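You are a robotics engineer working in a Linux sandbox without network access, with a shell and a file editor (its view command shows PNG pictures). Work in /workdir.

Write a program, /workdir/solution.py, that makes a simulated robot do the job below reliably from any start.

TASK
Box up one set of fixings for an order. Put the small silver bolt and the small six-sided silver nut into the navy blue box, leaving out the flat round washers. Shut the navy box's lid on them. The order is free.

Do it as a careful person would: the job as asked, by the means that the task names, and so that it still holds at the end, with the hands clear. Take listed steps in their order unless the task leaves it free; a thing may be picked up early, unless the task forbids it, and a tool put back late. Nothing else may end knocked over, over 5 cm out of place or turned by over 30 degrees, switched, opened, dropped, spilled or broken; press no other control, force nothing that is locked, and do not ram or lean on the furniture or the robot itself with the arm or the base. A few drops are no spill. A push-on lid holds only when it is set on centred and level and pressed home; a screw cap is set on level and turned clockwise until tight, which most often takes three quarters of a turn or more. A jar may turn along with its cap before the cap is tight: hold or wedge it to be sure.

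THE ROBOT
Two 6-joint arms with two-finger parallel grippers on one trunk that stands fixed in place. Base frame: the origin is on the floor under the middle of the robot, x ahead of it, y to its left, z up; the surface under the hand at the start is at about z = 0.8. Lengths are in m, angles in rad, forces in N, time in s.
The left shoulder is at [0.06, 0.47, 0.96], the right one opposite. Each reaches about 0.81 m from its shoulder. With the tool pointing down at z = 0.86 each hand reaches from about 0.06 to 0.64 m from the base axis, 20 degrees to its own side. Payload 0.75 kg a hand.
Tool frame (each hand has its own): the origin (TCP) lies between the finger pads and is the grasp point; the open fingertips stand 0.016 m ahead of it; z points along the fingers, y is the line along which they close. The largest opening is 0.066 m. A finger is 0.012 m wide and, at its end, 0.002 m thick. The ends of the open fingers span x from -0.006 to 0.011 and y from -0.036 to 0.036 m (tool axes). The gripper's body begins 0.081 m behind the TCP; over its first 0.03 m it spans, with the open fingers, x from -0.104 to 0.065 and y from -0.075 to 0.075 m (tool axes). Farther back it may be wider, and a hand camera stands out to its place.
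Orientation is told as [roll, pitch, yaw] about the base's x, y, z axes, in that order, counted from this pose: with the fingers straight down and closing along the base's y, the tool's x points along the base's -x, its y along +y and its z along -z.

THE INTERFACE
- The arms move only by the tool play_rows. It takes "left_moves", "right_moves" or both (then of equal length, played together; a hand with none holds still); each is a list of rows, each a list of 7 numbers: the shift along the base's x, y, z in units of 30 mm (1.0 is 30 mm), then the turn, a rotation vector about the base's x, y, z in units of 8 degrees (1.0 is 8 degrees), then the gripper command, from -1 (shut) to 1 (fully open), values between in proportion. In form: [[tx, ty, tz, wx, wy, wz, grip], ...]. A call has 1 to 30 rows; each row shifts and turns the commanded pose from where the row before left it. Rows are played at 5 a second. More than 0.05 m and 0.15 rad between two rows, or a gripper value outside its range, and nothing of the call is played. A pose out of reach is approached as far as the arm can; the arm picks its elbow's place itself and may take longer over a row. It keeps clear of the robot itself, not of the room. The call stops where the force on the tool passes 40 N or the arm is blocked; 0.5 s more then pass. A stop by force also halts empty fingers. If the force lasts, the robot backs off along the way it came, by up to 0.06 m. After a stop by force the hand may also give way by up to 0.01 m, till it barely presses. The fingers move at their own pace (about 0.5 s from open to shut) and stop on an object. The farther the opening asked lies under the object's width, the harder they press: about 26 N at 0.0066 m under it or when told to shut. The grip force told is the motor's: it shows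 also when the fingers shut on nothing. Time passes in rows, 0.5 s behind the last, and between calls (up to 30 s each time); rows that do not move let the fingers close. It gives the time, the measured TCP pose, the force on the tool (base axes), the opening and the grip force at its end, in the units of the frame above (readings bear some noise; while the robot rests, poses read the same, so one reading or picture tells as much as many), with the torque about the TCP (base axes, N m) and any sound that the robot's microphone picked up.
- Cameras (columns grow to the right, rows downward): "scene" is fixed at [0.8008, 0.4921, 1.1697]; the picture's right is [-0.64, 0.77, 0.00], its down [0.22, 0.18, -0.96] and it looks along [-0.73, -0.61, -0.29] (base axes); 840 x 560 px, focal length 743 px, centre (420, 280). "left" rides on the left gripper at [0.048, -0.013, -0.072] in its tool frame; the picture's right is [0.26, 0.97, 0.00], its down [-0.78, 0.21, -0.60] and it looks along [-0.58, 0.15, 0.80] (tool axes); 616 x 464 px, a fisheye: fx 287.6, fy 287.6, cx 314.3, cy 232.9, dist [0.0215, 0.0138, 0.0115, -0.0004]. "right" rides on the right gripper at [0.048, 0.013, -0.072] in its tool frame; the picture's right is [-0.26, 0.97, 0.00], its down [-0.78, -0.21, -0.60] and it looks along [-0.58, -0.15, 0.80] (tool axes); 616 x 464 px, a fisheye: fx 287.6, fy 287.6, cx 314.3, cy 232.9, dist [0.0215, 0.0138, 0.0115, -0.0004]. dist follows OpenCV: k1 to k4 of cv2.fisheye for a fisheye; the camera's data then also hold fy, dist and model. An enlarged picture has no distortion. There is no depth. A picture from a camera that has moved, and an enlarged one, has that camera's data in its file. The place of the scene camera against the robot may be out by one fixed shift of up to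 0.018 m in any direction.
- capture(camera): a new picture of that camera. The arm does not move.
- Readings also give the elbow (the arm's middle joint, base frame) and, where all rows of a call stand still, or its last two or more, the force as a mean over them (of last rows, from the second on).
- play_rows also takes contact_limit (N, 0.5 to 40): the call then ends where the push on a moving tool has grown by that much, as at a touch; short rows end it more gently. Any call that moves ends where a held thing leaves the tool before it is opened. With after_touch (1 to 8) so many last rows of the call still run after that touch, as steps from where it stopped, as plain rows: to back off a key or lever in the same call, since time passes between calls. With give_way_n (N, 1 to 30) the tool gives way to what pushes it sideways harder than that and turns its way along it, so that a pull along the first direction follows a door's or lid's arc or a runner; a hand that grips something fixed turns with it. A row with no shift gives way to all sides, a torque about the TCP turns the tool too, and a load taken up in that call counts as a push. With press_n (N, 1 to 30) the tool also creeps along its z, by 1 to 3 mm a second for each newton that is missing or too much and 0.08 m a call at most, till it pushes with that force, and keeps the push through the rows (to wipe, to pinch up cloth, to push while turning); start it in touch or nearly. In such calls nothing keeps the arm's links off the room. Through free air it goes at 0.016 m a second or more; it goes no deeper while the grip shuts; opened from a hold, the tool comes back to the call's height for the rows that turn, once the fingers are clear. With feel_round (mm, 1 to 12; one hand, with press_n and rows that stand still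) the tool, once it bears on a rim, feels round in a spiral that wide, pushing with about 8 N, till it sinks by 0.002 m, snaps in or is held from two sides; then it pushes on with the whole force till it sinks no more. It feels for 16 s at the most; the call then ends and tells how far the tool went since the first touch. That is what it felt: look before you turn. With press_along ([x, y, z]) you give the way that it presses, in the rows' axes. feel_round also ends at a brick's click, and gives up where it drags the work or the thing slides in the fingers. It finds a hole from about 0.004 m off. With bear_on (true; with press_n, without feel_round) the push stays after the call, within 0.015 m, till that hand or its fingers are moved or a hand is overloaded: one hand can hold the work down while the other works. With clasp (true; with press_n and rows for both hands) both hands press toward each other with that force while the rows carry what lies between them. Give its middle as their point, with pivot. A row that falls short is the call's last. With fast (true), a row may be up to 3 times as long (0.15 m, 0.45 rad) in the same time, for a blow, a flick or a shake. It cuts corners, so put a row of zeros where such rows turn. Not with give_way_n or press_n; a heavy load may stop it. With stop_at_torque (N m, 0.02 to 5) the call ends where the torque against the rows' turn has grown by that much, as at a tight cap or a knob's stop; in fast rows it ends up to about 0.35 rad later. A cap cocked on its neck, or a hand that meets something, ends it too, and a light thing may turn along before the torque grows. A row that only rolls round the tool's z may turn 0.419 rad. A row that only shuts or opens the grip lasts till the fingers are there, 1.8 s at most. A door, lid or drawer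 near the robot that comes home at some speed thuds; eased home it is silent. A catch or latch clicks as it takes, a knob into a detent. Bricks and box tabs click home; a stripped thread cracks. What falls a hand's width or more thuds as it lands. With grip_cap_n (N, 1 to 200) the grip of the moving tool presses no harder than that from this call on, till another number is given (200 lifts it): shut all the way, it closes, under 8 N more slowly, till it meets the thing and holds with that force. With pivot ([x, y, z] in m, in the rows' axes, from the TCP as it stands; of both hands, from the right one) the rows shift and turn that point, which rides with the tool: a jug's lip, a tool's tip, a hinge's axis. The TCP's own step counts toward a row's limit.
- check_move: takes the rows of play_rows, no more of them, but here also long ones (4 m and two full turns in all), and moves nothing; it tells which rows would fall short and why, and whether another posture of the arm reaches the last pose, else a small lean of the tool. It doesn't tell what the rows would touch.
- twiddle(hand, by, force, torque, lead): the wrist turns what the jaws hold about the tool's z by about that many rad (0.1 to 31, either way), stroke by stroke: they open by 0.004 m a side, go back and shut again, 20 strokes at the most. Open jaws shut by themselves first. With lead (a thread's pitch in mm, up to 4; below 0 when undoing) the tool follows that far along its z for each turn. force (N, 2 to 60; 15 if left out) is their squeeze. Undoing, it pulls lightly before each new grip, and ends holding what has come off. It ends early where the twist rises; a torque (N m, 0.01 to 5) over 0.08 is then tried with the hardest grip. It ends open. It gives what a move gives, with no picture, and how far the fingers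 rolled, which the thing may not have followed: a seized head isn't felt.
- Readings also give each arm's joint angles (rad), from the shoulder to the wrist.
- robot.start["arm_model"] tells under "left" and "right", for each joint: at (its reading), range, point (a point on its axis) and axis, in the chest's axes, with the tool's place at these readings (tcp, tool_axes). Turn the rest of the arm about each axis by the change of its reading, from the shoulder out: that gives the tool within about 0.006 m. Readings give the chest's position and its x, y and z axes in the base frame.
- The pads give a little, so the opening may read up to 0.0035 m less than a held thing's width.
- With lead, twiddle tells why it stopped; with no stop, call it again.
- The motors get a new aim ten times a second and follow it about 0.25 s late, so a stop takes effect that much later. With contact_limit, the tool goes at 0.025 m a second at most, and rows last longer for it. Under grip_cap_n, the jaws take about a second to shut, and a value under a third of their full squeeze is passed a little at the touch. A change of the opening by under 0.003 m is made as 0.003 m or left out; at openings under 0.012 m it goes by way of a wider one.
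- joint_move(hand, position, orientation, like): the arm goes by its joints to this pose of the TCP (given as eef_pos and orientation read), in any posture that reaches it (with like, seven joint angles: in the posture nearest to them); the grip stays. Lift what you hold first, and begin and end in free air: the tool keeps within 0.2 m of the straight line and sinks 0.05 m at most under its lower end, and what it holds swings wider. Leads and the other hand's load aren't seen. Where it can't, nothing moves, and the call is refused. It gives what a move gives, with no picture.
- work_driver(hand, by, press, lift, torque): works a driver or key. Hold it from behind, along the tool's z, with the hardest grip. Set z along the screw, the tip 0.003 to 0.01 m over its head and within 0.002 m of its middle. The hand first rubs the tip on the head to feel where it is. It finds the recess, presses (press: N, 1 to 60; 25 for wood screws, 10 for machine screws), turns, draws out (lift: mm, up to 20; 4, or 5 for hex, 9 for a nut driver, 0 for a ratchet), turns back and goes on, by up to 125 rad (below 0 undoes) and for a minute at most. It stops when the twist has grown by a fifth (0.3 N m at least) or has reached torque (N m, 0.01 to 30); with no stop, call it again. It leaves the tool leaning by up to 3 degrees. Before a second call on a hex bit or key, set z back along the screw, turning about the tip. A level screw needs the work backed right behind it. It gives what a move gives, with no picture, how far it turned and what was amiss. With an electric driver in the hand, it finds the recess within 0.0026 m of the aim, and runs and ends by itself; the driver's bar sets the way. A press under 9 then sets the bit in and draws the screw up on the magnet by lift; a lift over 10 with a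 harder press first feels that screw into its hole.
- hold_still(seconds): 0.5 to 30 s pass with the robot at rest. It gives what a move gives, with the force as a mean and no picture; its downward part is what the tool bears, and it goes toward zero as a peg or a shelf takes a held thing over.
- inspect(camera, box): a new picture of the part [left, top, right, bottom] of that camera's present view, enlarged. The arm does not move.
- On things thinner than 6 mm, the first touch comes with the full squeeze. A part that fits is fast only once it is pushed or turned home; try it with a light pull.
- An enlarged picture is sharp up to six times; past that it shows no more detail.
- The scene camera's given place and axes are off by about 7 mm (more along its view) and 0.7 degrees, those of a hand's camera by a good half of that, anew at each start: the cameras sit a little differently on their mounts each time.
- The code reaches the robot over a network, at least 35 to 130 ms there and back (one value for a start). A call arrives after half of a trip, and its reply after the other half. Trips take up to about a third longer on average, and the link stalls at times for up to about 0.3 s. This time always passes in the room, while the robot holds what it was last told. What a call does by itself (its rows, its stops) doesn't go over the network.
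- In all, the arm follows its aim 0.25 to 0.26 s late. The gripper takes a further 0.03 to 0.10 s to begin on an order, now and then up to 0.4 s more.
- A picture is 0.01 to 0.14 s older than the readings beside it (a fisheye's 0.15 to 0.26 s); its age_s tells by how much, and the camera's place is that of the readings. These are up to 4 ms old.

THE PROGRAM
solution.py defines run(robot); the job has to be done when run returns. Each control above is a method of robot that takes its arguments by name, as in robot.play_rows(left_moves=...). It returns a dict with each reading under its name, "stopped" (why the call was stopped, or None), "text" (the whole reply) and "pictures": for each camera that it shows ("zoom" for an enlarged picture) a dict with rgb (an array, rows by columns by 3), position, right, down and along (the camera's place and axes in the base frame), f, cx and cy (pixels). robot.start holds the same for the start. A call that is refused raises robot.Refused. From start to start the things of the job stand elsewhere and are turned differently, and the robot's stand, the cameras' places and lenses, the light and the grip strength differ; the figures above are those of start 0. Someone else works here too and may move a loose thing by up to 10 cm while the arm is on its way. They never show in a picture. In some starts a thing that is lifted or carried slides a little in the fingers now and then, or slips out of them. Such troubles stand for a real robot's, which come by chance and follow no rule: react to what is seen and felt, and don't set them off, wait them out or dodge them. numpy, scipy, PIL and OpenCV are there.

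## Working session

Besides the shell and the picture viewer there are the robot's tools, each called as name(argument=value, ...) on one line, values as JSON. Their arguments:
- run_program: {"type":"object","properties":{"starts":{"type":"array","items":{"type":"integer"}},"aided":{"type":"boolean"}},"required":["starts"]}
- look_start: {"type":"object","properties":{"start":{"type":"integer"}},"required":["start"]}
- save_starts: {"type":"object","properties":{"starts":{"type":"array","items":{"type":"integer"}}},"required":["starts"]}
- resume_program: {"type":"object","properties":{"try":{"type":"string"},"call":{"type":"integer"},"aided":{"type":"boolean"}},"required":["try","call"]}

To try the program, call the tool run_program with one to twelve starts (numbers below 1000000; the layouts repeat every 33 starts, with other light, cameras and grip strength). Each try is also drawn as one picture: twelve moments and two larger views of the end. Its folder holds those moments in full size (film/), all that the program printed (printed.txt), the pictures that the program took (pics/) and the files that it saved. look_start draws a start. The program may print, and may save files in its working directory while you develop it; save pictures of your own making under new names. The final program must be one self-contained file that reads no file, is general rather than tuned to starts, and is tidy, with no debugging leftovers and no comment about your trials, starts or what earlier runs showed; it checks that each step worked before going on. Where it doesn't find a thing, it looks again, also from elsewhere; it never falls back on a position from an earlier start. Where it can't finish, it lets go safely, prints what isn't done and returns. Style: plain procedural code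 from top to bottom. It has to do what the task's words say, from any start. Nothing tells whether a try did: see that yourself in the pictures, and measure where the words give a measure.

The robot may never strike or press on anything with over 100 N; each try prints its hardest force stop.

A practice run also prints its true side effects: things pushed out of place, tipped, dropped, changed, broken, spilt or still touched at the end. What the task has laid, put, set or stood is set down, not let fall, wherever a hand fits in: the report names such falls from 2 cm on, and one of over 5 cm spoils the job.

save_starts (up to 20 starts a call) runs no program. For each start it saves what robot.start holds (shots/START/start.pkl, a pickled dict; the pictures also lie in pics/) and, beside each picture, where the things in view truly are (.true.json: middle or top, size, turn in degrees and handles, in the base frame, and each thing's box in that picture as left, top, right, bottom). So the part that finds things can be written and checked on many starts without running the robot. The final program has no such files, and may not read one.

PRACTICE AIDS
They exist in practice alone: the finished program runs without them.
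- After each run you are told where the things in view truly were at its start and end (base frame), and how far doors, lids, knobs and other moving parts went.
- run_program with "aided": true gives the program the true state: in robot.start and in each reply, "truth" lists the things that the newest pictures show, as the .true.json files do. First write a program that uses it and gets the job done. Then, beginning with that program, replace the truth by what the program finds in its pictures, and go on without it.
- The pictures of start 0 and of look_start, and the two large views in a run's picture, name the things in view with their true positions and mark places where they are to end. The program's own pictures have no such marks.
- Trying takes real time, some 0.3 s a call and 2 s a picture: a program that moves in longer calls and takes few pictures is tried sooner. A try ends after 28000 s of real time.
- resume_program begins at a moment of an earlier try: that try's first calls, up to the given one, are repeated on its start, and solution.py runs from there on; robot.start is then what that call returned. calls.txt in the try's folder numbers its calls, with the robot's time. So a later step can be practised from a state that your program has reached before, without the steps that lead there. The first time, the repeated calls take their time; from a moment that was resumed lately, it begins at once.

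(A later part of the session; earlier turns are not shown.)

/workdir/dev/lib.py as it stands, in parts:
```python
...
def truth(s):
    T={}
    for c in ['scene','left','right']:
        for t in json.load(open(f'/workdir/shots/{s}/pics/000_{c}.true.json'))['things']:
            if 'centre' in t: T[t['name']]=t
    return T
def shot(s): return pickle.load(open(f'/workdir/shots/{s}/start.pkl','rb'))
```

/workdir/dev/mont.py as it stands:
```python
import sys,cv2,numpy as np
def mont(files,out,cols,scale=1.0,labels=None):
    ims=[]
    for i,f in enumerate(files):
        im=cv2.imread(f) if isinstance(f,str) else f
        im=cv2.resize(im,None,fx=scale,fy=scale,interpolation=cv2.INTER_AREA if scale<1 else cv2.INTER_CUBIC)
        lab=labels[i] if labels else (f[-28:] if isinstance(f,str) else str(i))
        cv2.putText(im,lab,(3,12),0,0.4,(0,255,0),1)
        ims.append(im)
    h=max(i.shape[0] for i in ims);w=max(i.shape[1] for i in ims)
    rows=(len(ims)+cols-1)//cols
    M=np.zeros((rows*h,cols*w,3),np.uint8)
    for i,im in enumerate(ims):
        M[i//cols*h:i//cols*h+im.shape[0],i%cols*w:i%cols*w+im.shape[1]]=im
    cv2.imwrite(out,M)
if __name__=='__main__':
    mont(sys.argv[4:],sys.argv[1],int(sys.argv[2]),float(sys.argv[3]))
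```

```bash
cd /workdir; head -c 900 runs/006_start19/printed.txt; echo; python3 dev/mont.py /tmp/a.png 4 0.58 runs/006_start19/pics/*zoom.png
cat > dev/lag.py <<'E'
import sys; sys.path.insert(0,'dev')
from lib import *
np.set_printoptions(suppress=True,linewidth=200)
log=pickle.load(open('runs/006_start19/log.pkl','rb'))
st=log[0][2]; D=np.diag([-1.,1,-1]); J=[0,1,3,4,5,6]
def fk(h,q):
    m=st['arm_model'][h]; p=np.array(m['tcp']); R=np.array(m['tool_axes']).T
    for k in range(5,-1,-1):
        j=J[k]; E=Rot.from_rotvec(np.array(m['axis'][j])*(q[k]-m['at'][j])).as_matrix(); p=m['point'][j]+E@(p-m['point'][j]); R=E@R
    return p+[0,0,0.96],R
last=None
for tag,a,r in log:
    if tag!='mv' or a[0]!='left':continue
    h,c,y=a; q=np.array(r[h+'_joint angles'])[J]; Rc=Rot.from_euler('z',y,degrees=True).as_matrix()@D
    s=least_squares(lambda x:np.r_[fk(h,x)[0]-c,Rot.from_matrix(fk(h,x)[1]@Rc.T).as_rotvec()],q)
    if last is not None: print(c,np.round((r[h+'_eef_pos']-c)*1000,1),'dq',np.round((q-last)*1000).astype(int),'lag',np.round((s.x-q)*1000).astype(int))
    last=q
E
python3 dev/lag.py
```

```text
{'stopped': None, 'text': 'left hand would fall short: row 6, 7, 8, 9, 10, 11, 12, 13, 14 (row 6: the arm is stretched; short by 0.009 m and 0.0 rad; no clear posture reaches the last pose from here)', 'left hand would fall short': 'row 6, 7, 8, 9, 10, 11, 12, 13, 14 (row 6: the arm is stretched; short by 0.009 m and 0.0 rad; no clear posture reaches the last pose from here)', 'truth': [{'name': 'bolt', 'centre': [0.45, 0.09, 0.804], 'size': [0.012, 0.01, 0.02], 'yaw': -90.0, 'tilt': 97, 'foot_top_z': [0.798, 0.81]}, {'name': 'navy box', 'top': [0.375, -0.143, 0.803], 'size': [0.14, 0.082], 'yaw': 149.0}, {'name': 'nut', 'centre': [0.337, -0.038, 0.802], 'size': [0.012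, 0.01, 0.005], 'yaw': -29.0, 'tilt': 0, 'foot_top_z': [0.8, 0.805]}, {'name': 'navy box lid', 'centre': [0.343, -0.197, 0.882], 'handles': [[0.335, -0.211, 0.926]], 'moves': 'turns', 'axis': [0.86, -0.51, 0.0], 'pivot': [0
[0.45 0.47 1.15] [ 7.2  2.1 -6.9] dq [-518 -274  482    0 -177 -518] lag [  7 -53  50  -3 -38   4]
[0.4 0.1 1. ] [-1.4  3.9  3.7] dq [ 829  302    5    2 -336  825] lag [  6   7   1  -4 -20   7]
[0.38 0.08 0.95] [0.3 3.6 8.7] dq [  54   10  131    0 -152   53] lag [  8  14   8  -4 -23  10]
[0.38 0.08 0.99] [-1.3  4.5 -1.8] dq [  2   2 -99   0 115   3] lag [  6   2 -10  -4 -11   7]
[0.38 0.08 0.95] [-0.9  3.8  7.6] dq [   0   -2  104    0 -115    0] lag [  6  14   3  -4 -23   7]
[0.38 0.08 0.91] [-0.6  3.3 10.1] dq [   0   23   88    0 -115   -2] lag [  6  18   4  -4 -24   9]
[0.38 0.08 0.95] [-2.5  5.6 -9.8] dq [  0   2 -68   0 103   2] lag [  6 -11 -17  -4 -11   7]
[0.405 0.055 0.95 ] [-4.6  4.   3.7] dq [   0  127 -271    0  115    0] lag [ -1  21 -23  -4  -7   0]
[0.38 0.08 0.95] [ -1.6   3.3 -13.7] dq [   2 -108  251    0 -107    2] lag [  4 -30   3  -4 -19   5]
[0.355 0.105 0.95 ] [  0.3   3.6 -10.7] dq [   3 -133  210    0  -83    2] lag [  8 -28   8  -4 -20  10]
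[0.38 0.08 0.95] [-3.5  4.6  3.7] dq [  -2   86 -190    0   75    0] lag [  3  17 -17  -4 -11   3]
[0.41 0.11 0.95] [-1.3  2.3  3.9] dq [-85   3  -7   0   3 -84] lag [  3   4   6  -4 -21   2]
[0.38 0.08 0.95] [-1.3  4.3  4.6] dq [82  4 -9  0  5 78] lag [  6  10  -1  -4 -19   9]
[0.35 0.05 0.95] [-0.9  5.6  3.7] dq [ 82  19 -28   0   9  82] lag [  6  15 -13  -4 -11   9]
[0.38 0.08 0.95] [-2.2  2.9 -5. ] dq [-79   0  30   0 -12 -76] lag [  3  -9  -3  -4 -16   3]
[0.3  0.22 0.88] [-2.5  3.4 -1. ] dq [ -78 -412  883    0 -466  -82] lag [  3  -9   7  -4 -31   6]
[0.3  0.22 0.92] [-3.5  5.6 -6.8] dq [ -4 -63 -49  -2 117  -2] lag [  7 -15  -6  -2 -17   8]
[0.3  0.22 0.88] [-0.2  1.9 10.5] dq [   0   30   49    2 -117    0] lag [  7  24   7  -4 -31   8]
[0.3  0.22 0.84] [ 0.   1.6 11.6] dq [   0   78   47    0 -129   -2] lag [  7  31   6  -4 -32  10]
[0.3  0.22 0.88] [-4.5  5.9 -5.9] dq [  2 -41 -33   0 117   2] lag [  5 -13  -7  -4 -19   8]
[0.325 0.195 0.88 ] [-3.4  4.1  6.8] dq [   0   62 -142    0   47    0] lag [  3  24  -8  -4 -22   7]
[0.3  0.22 0.88] [-0.8  2.  -1.9] dq [  0 -59 123   0 -37   0] lag [  5 -16  12  -4 -29   8]
[0.275 0.245 0.88 ] [-1.   3.1  0.9] dq [   0 -110  136    0  -30    0] lag [  7  -6  11  -4 -34  11]
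[0.3  0.22 0.88] [-4.9  6.3  7.8] dq [   0   61 -108    0   25    0] lag [  5  33 -16  -4 -24   8]
[0.33 0.25 0.88] [-4.7  4.9  8.2] dq [-122    7  -13   -2    5 -121] lag [  5  31  -9  -2 -27   7]
[0.3  0.22 0.88] [-1.5  4.7  8.2] dq [119   2  -1   2   0 117] lag [  8  24  -2  -4 -29  12]
[0.27 0.19 0.88] [-2.7  6.2  8. ] dq [122   3  -6   2   0 123] lag [  7  31  -9  -6 -26  11]
[0.3  0.22 0.88] [-3.3  1.6  7.6] dq [-114    0    2   -2    0 -112] lag [  0  21   2  -4 -29   1]
[0.4 0.1 1. ] [-1.7  6.4  0.1] dq [   14   400 -1002    -2   607    16] lag [  8  16 -27  -2   0   8]
```

View /tmp/a.png

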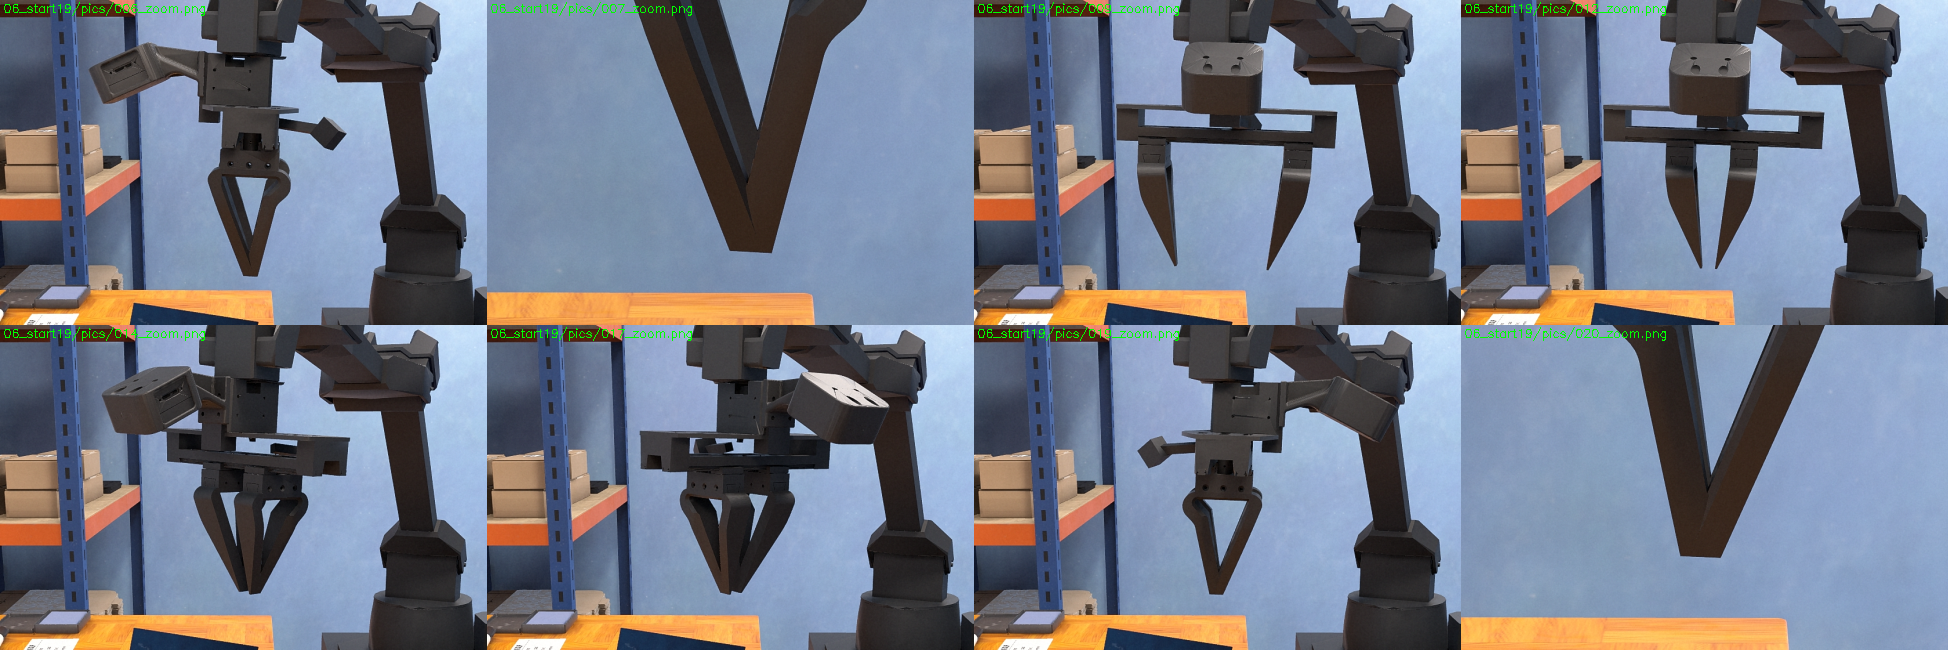

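```bash
cd /workdir; cat > dev/col.py <<'E'
import sys; sys.path.insert(0,'dev')
from lib import *
from mont import mont
ims=[];labs=[]
for s in range(0,20):
    d=shot(s); h='right' if s%3 else 'left'
    im=cv2.GaussianBlur(d['pictures'][h]['rgb'].astype(np.float32),(0,0),0.8)
    r,g,b=im[...,0],im[...,1],im[...,2]
    c=(b-r)/(b+r+12)
    ims.append(cv2.applyColorMap(np.clip((c+1)*127.5,0,255).astype(np.uint8),cv2.COLORMAP_JET)); labs.append(f'{s} {h}')
    H,e=np.histogram(c,np.arange(-1,0.85,0.1)); print(s,h,' '.join('%3d'%(x/300) for x in H))
print('       ',' '.join('%3d'%round(x*10) for x in e))
mont(ims,'/tmp/a.png',5,0.6,labs)
for s in range(20):
    T=truth(s);b=T['navy box'];a=np.radians(b['yaw']);M=np.array([[np.cos(a),np.sin(a)],[-np.sin(a),np.cos(a)]])
    print(s,[np.round(M@(np.array(T[n]['centre'])-b['centre'])[:2],3).tolist() for n in('nut','bolt')],end='; ')
E
python3 dev/col.py
```

```text
0 left   0  11  73 154  78  17   9  14  54 109 246 144  19   7   6   5   0   0
1 right   0   0  25 125 108  55  23  10  20  94 264 146  44  18  10   2   0   0
2 right   0   7  54 157 112  28  10   8  17  74 122 246  80  14  13   4   0   0
3 left   0   1  37  88  95 103  67  20  44  94 211 123  26  14  11  10   0   0
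4 right   0   3  36 129  87  40  10  10  18  68 255 172  89  20   7   1   0   0
5 right   0   7  77 206 102  20   8  19  45  89 145 147  30  21  12  18   0   0
6 left   0   7  61 147  96  45  12  12  47  74 120 224  64  10  15   6   3   0
7 right   0   0  17 117 156  44  11   6   9  50  81 161 185  61  26   8  16   0
8 right   0   5  55 142  82  25   8   7  28 119 263 141  52  13   4   1   0   0
9 left   0   0  23  95 104 110  57  16  41 105 234 101  16  12  30   1   0   0
10 right   0  20 123 168  53  16   9  26  61 103 165 135  21  38   6   2   0   0
11 right   0   8  93 184  49  12  11  21  62 138 127 157  32  14  13  23   0   0
12 left   0  11  43 102 116  65  15  17  44 145 286  79  10   7   4   0   0   0
13 right   0   2  45 166 136  35  11   8  26  75 122 208  57  33  16   5   0   0
14 right   0   7  65 163  90  22   7   8  24  72 137 260  58  14  12   4   0   0
15 left   0   1  44 138 141  47  10  20  48 107 220 107  17  15   8  21   0   0
16 right   0  40 150 145  36   8   8  22  76 143 187  86   9   9  27   1   0   0
17 right   0  20  91 127  76  39  15  28  50 118 190 117  21  24  30   0   0   0
18 left   0   6  59 160 104  18   7  14  46  76 265 133  44   6   7   2   0   0
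19 right   0  11  78 182  75  13   8   9  32  92 150 190  68  21  12   5   0   0
        -10  -9  -8  -7  -6  -5  -4  -3  -2  -1   0   1   2   3   4   5   6   7   8
0 [[0.159, 0.269], [0.198, 0.086]]; 1 [[0.196, 0.027], [0.163, 0.096]]; 2 [[0.13, -0.069], [0.084, -0.21]]; 3 [[-0.065, -0.142], [-0.139, -0.058]]; 4 [[0.148, 0.03], [0.184, -0.191]]; 5 [[-0.178, -0.119], [-0.217, 0.037]]; 6 [[0.14, 0.12], [0.064, 0.126]]; 7 [[0.116, 0.088], [0.215, 0.05]]; 8 [[0.004, -0.094], [0.145, -0.097]]; 9 [[0.101, -0.154], [0.18, -0.186]]; 10 [[0.128, -0.196], [-0.005, -0.193]]; 11 [[-0.158, -0.02], [-0.174, 0.033]]; 12 [[0.157, 0.015], [0.226, 0.055]]; 13 [[0.215, 0.067], [0.14, -0.003]]; 14 [[-0.059, -0.11], [-0.199, -0.048]]; 15 [[-0.238, 0.098], [-0.296, 0.044]]; 16 [[-0.154, 0.1], [-0.234, 0.129]]; 17 [[-0.083, 0.132], [0.014, 0.213]]; 18 [[-0.141, -0.146], [-0.247, 0.048]]; 19 [[0.087, -0.07], [0.056, -0.238]]; 
```

View /tmp/a.png

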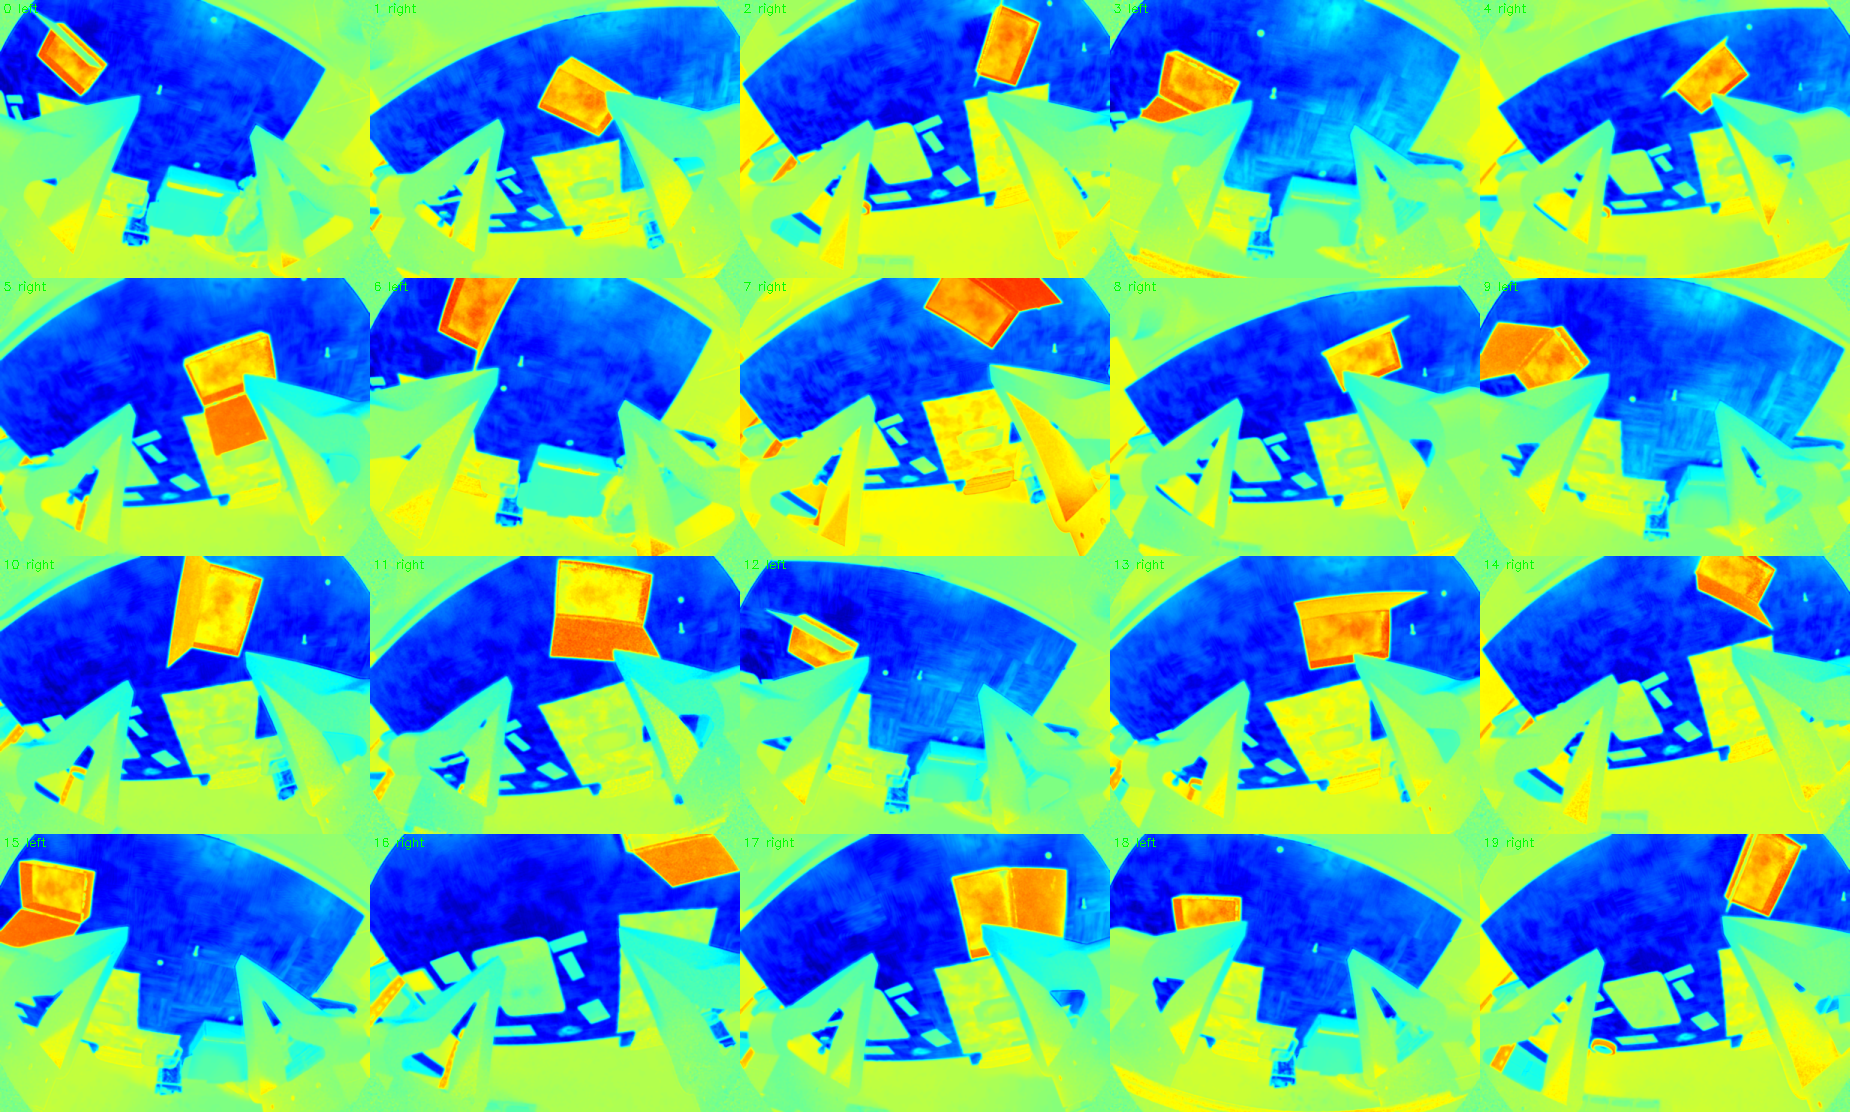

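```bash
cd /workdir; mkdir -p dev/src; cat > dev/src/10_base.py <<'E'
"""Put the bolt and the nut into the navy box and shut its lid.

A hand pose is [x, y, z, lean about x, lean about y, yaw] of the point midway
between the fingertips. A box is [x, y, yaw, lid angle], with the hinge on its
own +y side. The arms' readings are off by millimetres and degrees, so each
picture is lined up with a map of the table's grain to get the true hand pose.
"""
import itertools

import cv2
import numpy as np
from scipy.optimize import least_squares
from scipy.spatial.transform import Rotation

TABLE = 0.8
SIDE = {"left": 1.0, "right": -1.0}
FINGERS_DOWN = np.diag([-1.0, 1.0, -1.0])
TIP_AHEAD = 0.016       # fingertips ahead of the TCP
TIP_HALF = 0.005        # half the width of a fingertip
WRIST_BACK = 0.216      # wrist centre behind the fingertips
REACH = 0.588           # shoulder to wrist centre, with the elbow still bent
FULL_OPEN = 0.066
SAFE_Z = TABLE + 0.175  # fingertips clear the open lid
UP = np.array([0.0, 0.0, 1.0, 0.0, 0.0, 0.0])

BOX_HALF = np.array([0.075, 0.046])
BOX_HEIGHT = 0.036
BOX_WALL = 0.004
BOX_FLOOR = TABLE + 0.003
HINGE_Z = TABLE + 0.037
LID_LENGTH = 0.096

# A grid on the table is (corner x, corner y, metres a cell, rows, columns).
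MAP = (0.10, -0.55, 0.001, 600, 1100)


# ---------------------------------------------------------------- geometry

def axes_of(pose):
    """Tool axes, as columns, of one hand pose or of an array of them."""
    pose = np.asarray(pose, float)
    lean = Rotation.from_rotvec(pose[..., 3:] * [1, 1, 0])
    yaw = Rotation.from_rotvec(pose[..., 3:] * [0, 0, 1])
    return (lean * yaw).as_matrix() @ FINGERS_DOWN


def wrap(angle, period=2 * np.pi):
    return (angle + period / 2) % period - period / 2


def bearing(arm, point):
    """Direction from the arm's shoulder to a point."""
    return np.arctan2(point[1] - arm["shoulder"][1], point[0] - arm["shoulder"][0])


def pose_of(arm, tips, axes):
    """The hand pose with these fingertips and tool axes."""
    z = axes[:, 2]
    lean = np.array([z[1], -z[0], 0.0]) / np.sinc(np.arccos(np.clip(-z[2], -1, 1)) / np.pi)
    level = Rotation.from_rotvec(-lean).as_matrix() @ axes @ FINGERS_DOWN
    ahead = bearing(arm, tips)
    return np.r_[tips, lean[:2], ahead + wrap(np.arctan2(level[1, 0], level[0, 0]) - ahead)]


def spin(yaw):
    return np.array([[np.cos(yaw), -np.sin(yaw), 0], [np.sin(yaw), np.cos(yaw), 0], [0, 0, 1]])


def placed(points, x, y, yaw):
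    """Points of a thing's own frame in the base frame."""
    return np.asarray(points, float) @ spin(yaw).T + [x, y, 0]


def in_box_frame(points, box):
    return (np.asarray(points, float) - [box[0], box[1], 0]) @ spin(box[2])


def between(start, end, step, turn=0.12):
    """Evenly spaced poses after start, up to and including end."""
    change = end - start
    count = max(np.linalg.norm(change[:3]) / step, (np.hypot(*change[3:5]) + abs(change[5])) / turn)
    return np.linspace(start, end, int(count) + 2)[1:]


def finger_slices(opening, side):
    """Outlines of one finger at several heights, in the hand's frame."""
    slices = []
    for back in np.linspace(0, 0.09, 13):
        half = np.interp(back, [0, 0.055, 0.066, 0.08], [TIP_HALF, 0.023, 0.029, 0.02])
        thick = np.interp(back, [0, 0.05, 0.07], [0.0025, 0.021, 0.025])
        slices.append([[x, side * (opening / 2 + y), -back]
                       for x in np.linspace(-half, half, 5) for y in (0, thick)])
    return np.array(slices)


# ---------------------------------------------------------------- pictures

def told_camera(picture):
    """Camera axes (as columns) and place according to the readings."""
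    u, _, v = np.linalg.svd(np.stack([picture[k] for k in ("right", "down", "along")], 1))
    return u @ v, np.array(picture["position"], float)


def fisheye_radius(picture, angle):
    return angle * np.polyval([*picture["dist"][::-1], 1.0], angle ** 2)


def to_pixels(picture, points):
    """Pixels of points given in the camera's own frame."""
    if picture.get("model") == "fisheye":
        off = np.maximum(np.hypot(points[..., 0], points[..., 1]), 1e-9)
        scale = fisheye_radius(picture, np.minimum(np.arctan2(off, points[..., 2]), 1.6)) / off
    else:
        scale = 1 / np.maximum(points[..., 2], 1e-4)
    focal = [picture["f"], picture.get("fy", picture["f"])]
    return points[..., :2] * scale[..., None] * focal + [picture["cx"], picture["cy"]]


def to_rays(picture, pixels):
    """Unit rays of a hand camera's pixels, in the camera's own frame."""
    flat = (pixels - [picture["cx"], picture["cy"]]) / [picture["f"], picture.get("fy", picture["f"])]
    radius = np.maximum(np.linalg.norm(flat, axis=-1), 1e-9)
    angle = np.arctan(radius)
    if picture.get("model") == "fisheye":
        table = np.linspace(0, 1.6, 1000)
        angle = np.interp(radius, fisheye_radius(picture, table), table)
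    return np.c_[flat * (np.sin(angle) / radius)[:, None], np.cos(angle)]


def camera_of(view):
    """True camera axes and place of a view."""
    axes = axes_of(view["pose"])
    return axes @ view["arm"]["lens_axes"], view["pose"][:3] + axes @ view["arm"]["lens"]


def project(view, points):
    axes, place = camera_of(view)
    return to_pixels(view["picture"], (points - place) @ axes)


def cast(place, points, height):
    """Where the lines from a place through the points meet a level plane."""
    way = points - place
    return place + way * ((height - place[2]) / np.minimum(way[..., 2:], -1e-3))


def grid_round(centre, half, cell):
    count = int(2 * half / cell)
    return centre[0] - half, centre[1] - half, cell, count, count


def grid_points(grid, height):
    x, y, cell, rows, columns = grid
    i, j = np.mgrid[:rows, :columns]
    return np.dstack([x + i * cell, y + j * cell, np.full(i.shape, height)])


def flatten(view, grid, height=TABLE):
    """The picture laid out on a level grid, and which cells it shows."""
    pixels = project(view, grid_points(grid, height)).astype(np.float32)
    rgb = cv2.remap(view["picture"]["rgb"].astype(np.float32), pixels, None, cv2.INTER_LINEAR)
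    return rgb, cv2.remap(view["clear"], pixels, None, cv2.INTER_NEAREST) > 0


def blueness(rgb):
    """About -0.6 on the wood, 0 on metal and 0.4 on the navy box."""
    soft = cv2.GaussianBlur(rgb, (0, 0), 0.8)
    return (soft[..., 2] - soft[..., 0]) / (soft[..., 2] + soft[..., 0] + 12)


def grow(mask, cells):
    disc = cv2.getStructuringElement(cv2.MORPH_ELLIPSE, (2 * cells + 1, 2 * cells + 1))
    return cv2.dilate(mask.astype(np.uint8), disc) > 0


def make_view(arm, picture):
    """A picture with its hand pose and a mask of what the fingers leave clear."""
    axes, place = told_camera(picture)
    tool = axes @ arm["lens_axes"].T
    told = pose_of(arm, place - tool @ arm["told_lens"], tool)
    hidden = np.zeros(picture["rgb"].shape[:2], np.uint8)
    if picture.get("model") == "fisheye":
        rows, columns = np.indices(hidden.shape)
        hidden[np.hypot(columns - picture["cx"], rows - picture["cy"]) > 1.12 * picture["f"]] = 1
    for side in (-1, 1):
        slices = (finger_slices(arm["opening"], side) - arm["lens"]) @ arm["lens_axes"]
        pixels = np.clip(to_pixels(picture, slices), -2e4, 2e4).astype(np.int32)
        for low, high in zip(pixels, pixels[1:]):
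            cv2.fillConvexPoly(hidden, cv2.convexHull(np.vstack([low, high])), 1)
    clear = ~grow(hidden, int(0.012 * picture["f"]))
    return {"arm": arm, "picture": picture, "told": told, "pose": told + arm["error"],
            "clear": clear.astype(np.uint8)}


# ---------------------------------------------------------------- moving

def make_arm(start, name):
    arm = {"name": name, "error": np.zeros(6), "grip": FULL_OPEN,
           "shoulder": np.add(start["arm_model"][name]["point"][1], start["chest position"])}
    take_readings(arm, start)
    arm["aim"] = arm["told"].copy()
    axes, place = told_camera(start["pictures"][name])
    arm["lens_axes"] = axes_of(arm["told"]).T @ axes
    arm["lens"] = arm["told_lens"] = axes_of(arm["told"]).T @ (place - arm["told"][:3])
    return arm


def take_readings(arm, reply):
    axes = Rotation.from_euler("xyz", reply[arm["name"] + "_orientation"]).as_matrix() @ FINGERS_DOWN
    arm["told"] = pose_of(arm, reply[arm["name"] + "_eef_pos"] + TIP_AHEAD * axes[:, 2], axes)
    arm["opening"] = reply[arm["name"] + "_opening"]


def where(arm):
    """Best knowledge of the hand's true pose."""
    return arm["told"] + arm["error"]


def play(robot, arm, aims, step=0.025, rest=1):
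    """Lead the commanded pose through the aims. False if the call was stopped."""
    poses = [arm["aim"]]
    for aim in aims:
        poses.extend(between(poses[-1], aim, step))
    poses = np.array(poses + [poses[-1]] * rest)
    axes = axes_of(poses)
    shifts = np.diff(poses[:, :3] - TIP_AHEAD * axes[:, :, 2], axis=0) / 0.03
    turns = Rotation.from_matrix(axes[1:] @ axes[:-1].transpose(0, 2, 1)).as_rotvec() / np.radians(8)
    rows = np.c_[shifts, turns, np.full(len(turns), 2 * arm["grip"] / FULL_OPEN - 1)].tolist()
    for first in range(0, len(rows), 30):
        reply = robot.play_rows(**{arm["name"] + "_moves": rows[first:first + 30]})
        take_readings(arm, reply)
        if reply["stopped"]:
            print("Move stopped:", reply["stopped"])
            arm["aim"] = arm["told"].copy()
            return False
    arm["aim"] = poses[-1]
    return True


def move(robot, arm, poses, step=0.025):
    """Go through true poses without making up for the joints' lag."""
    return play(robot, arm, [pose - arm["error"] for pose in poses], step)


def nudge(robot, arm, change, step=0.01):
    return play(robot, arm, [arm["aim"] + change], step)


def set_grip(robot, arm, opening):
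    arm["grip"] = float(np.clip(opening, 0, FULL_OPEN))
    play(robot, arm, [], rest=4)


E
cat > dev/src/20_calib.py <<'E'
# ---------------------------------------------------------------- calibration

def find_lens(arm, pictures):
    """Place the camera on its hand from where the two open fingertips show."""
    backdrop = np.max([p["rgb"][..., 0] for p in pictures], axis=0).astype(np.float32)
    normal, moment = np.zeros((3, 3)), np.zeros(3)
    for side in (-1, 1):
        corner = np.array([TIP_HALF, side * arm["opening"] / 2, 0])
        probe = np.array([corner, corner + [0.001, 0, 0], corner - [0, side * 0.001, 0]])
        centre, *beside = to_pixels(pictures[0], (probe - arm["told_lens"]) @ arm["lens_axes"])
        outward = sum((p - centre) / np.linalg.norm(p - centre) for p in beside)
        patch = cv2.getRectSubPix(backdrop, (101, 101), tuple(centre))
        patch = cv2.resize(patch, None, fx=5, fy=5, interpolation=cv2.INTER_CUBIC)
        dark = patch < (np.percentile(patch, 3) + np.percentile(patch, 80)) / 2
        _, labels, stats, _ = cv2.connectedComponentsWithStats(dark.astype(np.uint8))
        finger = np.argwhere(labels == 1 + np.argmax(stats[1:, 4]))[:, ::-1]
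        out = finger @ outward
        pixel = centre + (finger[out > out.max() - 2].mean(0) - 252) / 5
        ray = arm["lens_axes"] @ to_rays(pictures[0], pixel[None])[0]
        normal += np.eye(3) - np.outer(ray, ray)
        moment += corner - ray * (ray @ corner)
    lens = np.linalg.solve(normal, moment)
    if np.linalg.norm(lens - arm["told_lens"]) < 0.02:
        arm["lens"] = lens


def grain_of(view):
    """The wood's grain on the map grid, and a weight that is zero off the wood."""
    rgb, shown = flatten(view, MAP)
    wood = ~grow(~(shown & (blueness(rgb) < -0.25) & (rgb[..., 0] > 60)), 3)
    place = camera_of(view)[1]
    far = np.linalg.norm(grid_points(MAP, TABLE) - place, axis=2)
    steep = (place[2] - TABLE) / far
    wood = (wood & (far / steep < 0.75) & (steep > 0.35)).astype(np.float32)
    shade = np.log(rgb[..., 1] + 10) * wood
    fine, broad = (cv2.GaussianBlur(shade, (0, 0), s) / (cv2.GaussianBlur(wood, (0, 0), s) + 1e-6)
                   for s in (1.0, 5.0))
    return np.clip(fine - broad, -0.12, 0.12) * wood, (wood * (steep / far) ** 4).astype(np.float32)


def match_grain(one, other, search):
    """Pairs of table points at which two grain pictures show the same patch."""
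    half, pairs = 18, []
    reach = half + search
    shared = cv2.blur(((one[1] > 0) & (other[1] > 0)).astype(np.float32), (2 * half + 1,) * 2) > 0.85
    stride = int(np.clip(np.sqrt(shared.sum() / 120), 8, 30))
    for i in range(reach, MAP[3] - reach, stride):
        for j in range(reach, MAP[4] - reach, stride):
            if not shared[i, j]:
                continue
            score = cv2.matchTemplate(other[0][i - reach:i + reach + 1, j - reach:j + reach + 1],
                                      one[0][i - half:i + half + 1, j - half:j + half + 1],
                                      cv2.TM_CCOEFF_NORMED)
            _, best, _, (b, a) = cv2.minMaxLoc(score)
            if best < 0.6 or not (0 < a < 2 * search and 0 < b < 2 * search):
                continue
            peak = score[a - 1:a + 2, b - 1:b + 2].astype(float)
            slope = np.array([peak[2, 1] - peak[0, 1], peak[1, 2] - peak[1, 0]]) / 2
            cross = (peak[0, 2] + peak[2, 0] - peak[0, 0] - peak[2, 2]) / 4
            curve = np.array([[2 * best - peak[0, 1] - peak[2, 1], cross],
                              [cross, 2 * best - peak[1, 0] - peak[1, 2]]])
            if np.linalg.eigvalsh(curve)[0] > 0.01:
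                shift = np.array([a, b]) - search + np.clip(np.linalg.solve(curve, slope), -1, 1)
                pairs.append([[i, j, 0], [i + shift[0], j + shift[1], 0]])
    return np.reshape(pairs, (-1, 2, 3)) * MAP[2] + [MAP[0], MAP[1], TABLE]


def rays_to(view, points):
    axes, place = camera_of(view)
    return (points - place) @ axes


def landing(camera, rays):
    axes, place = camera
    return cast(place, place + rays @ axes.T, TABLE)[:, :2]


def softened(misses):
    """Misses in half millimetres, with the large ones counting for little."""
    misses = misses.ravel() / 0.0005
    return np.sign(misses) * np.sqrt(np.log1p(misses ** 2))


def survey_misses(errors, views, links):
    """How badly pose errors (one for each view) fit the matches and the readings."""
    errors = errors.reshape(-1, 6)
    cameras = [camera_of({**view, "pose": view["told"] + error}) for view, error in zip(views, errors)]
    misses = [softened(landing(cameras[a], rays_a) - landing(cameras[b], rays_b))
              for a, b, rays_a, rays_b in links]
    for name in SIDE:
        own = errors[[view["arm"]["name"] == name for view in views]]
        misses.append(own.mean(0) / np.repeat([0.001, 0.05], 3))
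        misses.append(((own - own.mean(0)) / np.repeat([0.001, 0.003], 3)).ravel())
    return np.concatenate(misses)


def map_table(views):
    """Correct the views' poses till their grain agrees, and blend it into one map."""
    errors = np.zeros((len(views), 6))
    for search, both_hands in ((25, False), (25, True), (4, True)):
        grains = [grain_of(view) for view in views]
        links = []
        for a, b in itertools.combinations(range(len(views)), 2):
            if both_hands or views[a]["arm"] is views[b]["arm"]:
                pairs = match_grain(grains[a], grains[b], search)
                links.append((a, b, rays_to(views[a], pairs[:, 0]), rays_to(views[b], pairs[:, 1])))
        errors = least_squares(survey_misses, errors.ravel(), x_scale=0.01, max_nfev=25, ftol=1e-4,
                               args=(views, links)).x.reshape(-1, 6)
        for view, error in zip(views, errors):
            view["pose"] = view["told"] + error
            view["arm"]["error"] = error
    grains = [grain_of(view) for view in views]
    weight = sum(w for _, w in grains)
    return sum(g * w for g, w in grains) / (weight + 1e-6), weight


def view_misses(error, view, rays, points):
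    seen = landing(camera_of({**view, "pose": view["told"] + error}), rays)
    return np.r_[softened(seen - points), (error - view["arm"]["error"]) / np.repeat([0.002, 0.004], 3)]


def look(robot, arm, grain):
    """Take a picture with a hand, and correct that hand's pose by the grain in it."""
    view = make_view(arm, robot.capture(camera=arm["name"])["pictures"][arm["name"]])
    for search in (14, 3):
        pairs = match_grain(grain_of(view), grain, search)
        if len(pairs) < 12:
            view["pose"] = view["told"] + arm["error"]
            break
        fit = least_squares(view_misses, view["pose"] - view["told"], x_scale=0.01, ftol=1e-5,
                            args=(view, rays_to(view, pairs[:, 0]), pairs[:, 1, :2]))
        view["pose"] = view["told"] + fit.x
    arm["error"] = view["pose"] - view["told"]
    arm["told"] = view["told"]
    return view


def enlarge(robot, view, point, half):
    """An enlarged view of the square round a point; the hand has not moved since view."""
    corners = project(view, point + half * np.array([[1, 1, 0], [1, -1, 0], [-1, 1, 0], [-1, -1, 0]]))
    size = view["clear"].shape[::-1]
    low = np.clip(corners.min(0), 0, np.subtract(size, 24))
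    high = np.clip(corners.max(0), low + 24, size)
    reply = robot.inspect(camera=view["arm"]["name"], box=[int(v) for v in (*low, *high)])
    return make_view(view["arm"], reply["pictures"]["zoom"])


def rest_pose(arm):
    return np.array([0.31, 0.38 * SIDE[arm["name"]], TABLE + 0.24, 0, 0, 0])


def survey(robot, arms):
    """Pictures of the whole work area from both hands, which end up at rest."""
    views = []
    for arm in sorted(arms, key=lambda a: abs(a["told"][1]), reverse=True):
        name, side = arm["name"], SIDE[arm["name"]]
        other = next(a for a in arms if a is not arm)
        inner = max(0.06, side * other["told"][1] + 0.24)
        pictures = [robot.start["pictures"][name]]
        stops = [[x, side * y, TABLE + z, 0, 0, 0]
                 for x, y, z in ((0.26, inner, 0.24), (0.41, max(inner, 0.1), 0.22), (0.44, 0.28, 0.2))]
        for stop in (*stops, rest_pose(arm)):
            play(robot, arm, [np.array(stop)], rest=3)
            pictures.append(robot.capture(camera=name)["pictures"][name])
        find_lens(arm, pictures)
        views += [make_view(arm, picture) for picture in pictures]
    return views


E
cat > dev/wrap.py <<'E'


_run = run
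def run(robot):
    import pickle, time
    log = [('start', {}, robot.start)]
    class W:
        start = robot.start
        Refused = robot.Refused
        last = robot.start
        def __getattr__(s, k):
            def f(**a):
                r = getattr(robot, k)(**a); log.append((k, a, r)); W.last = r
                for l in r['text'].split('\n'):
                    if l.startswith('heard'): print('   #', len(log)-1, l)
                return r
            return f
    global LOG
    LOG = log
    try:
        _run(W())
    finally:
        pickle.dump(log, open('log.pkl', 'wb'))
E
cat > dev/exp1.py <<'E'
def run(robot):
    np.set_printoptions(suppress=True,precision=1,linewidth=200)
    arms=[make_arm(robot.start,n) for n in SIDE]
    views=survey(robot,arms)
E
cat dev/src/*.py dev/exp1.py dev/wrap.py > solution.py; df -h /workdir | tail -1
```

```text
/dev/vda        252G  1.6G   80G   2% /
```

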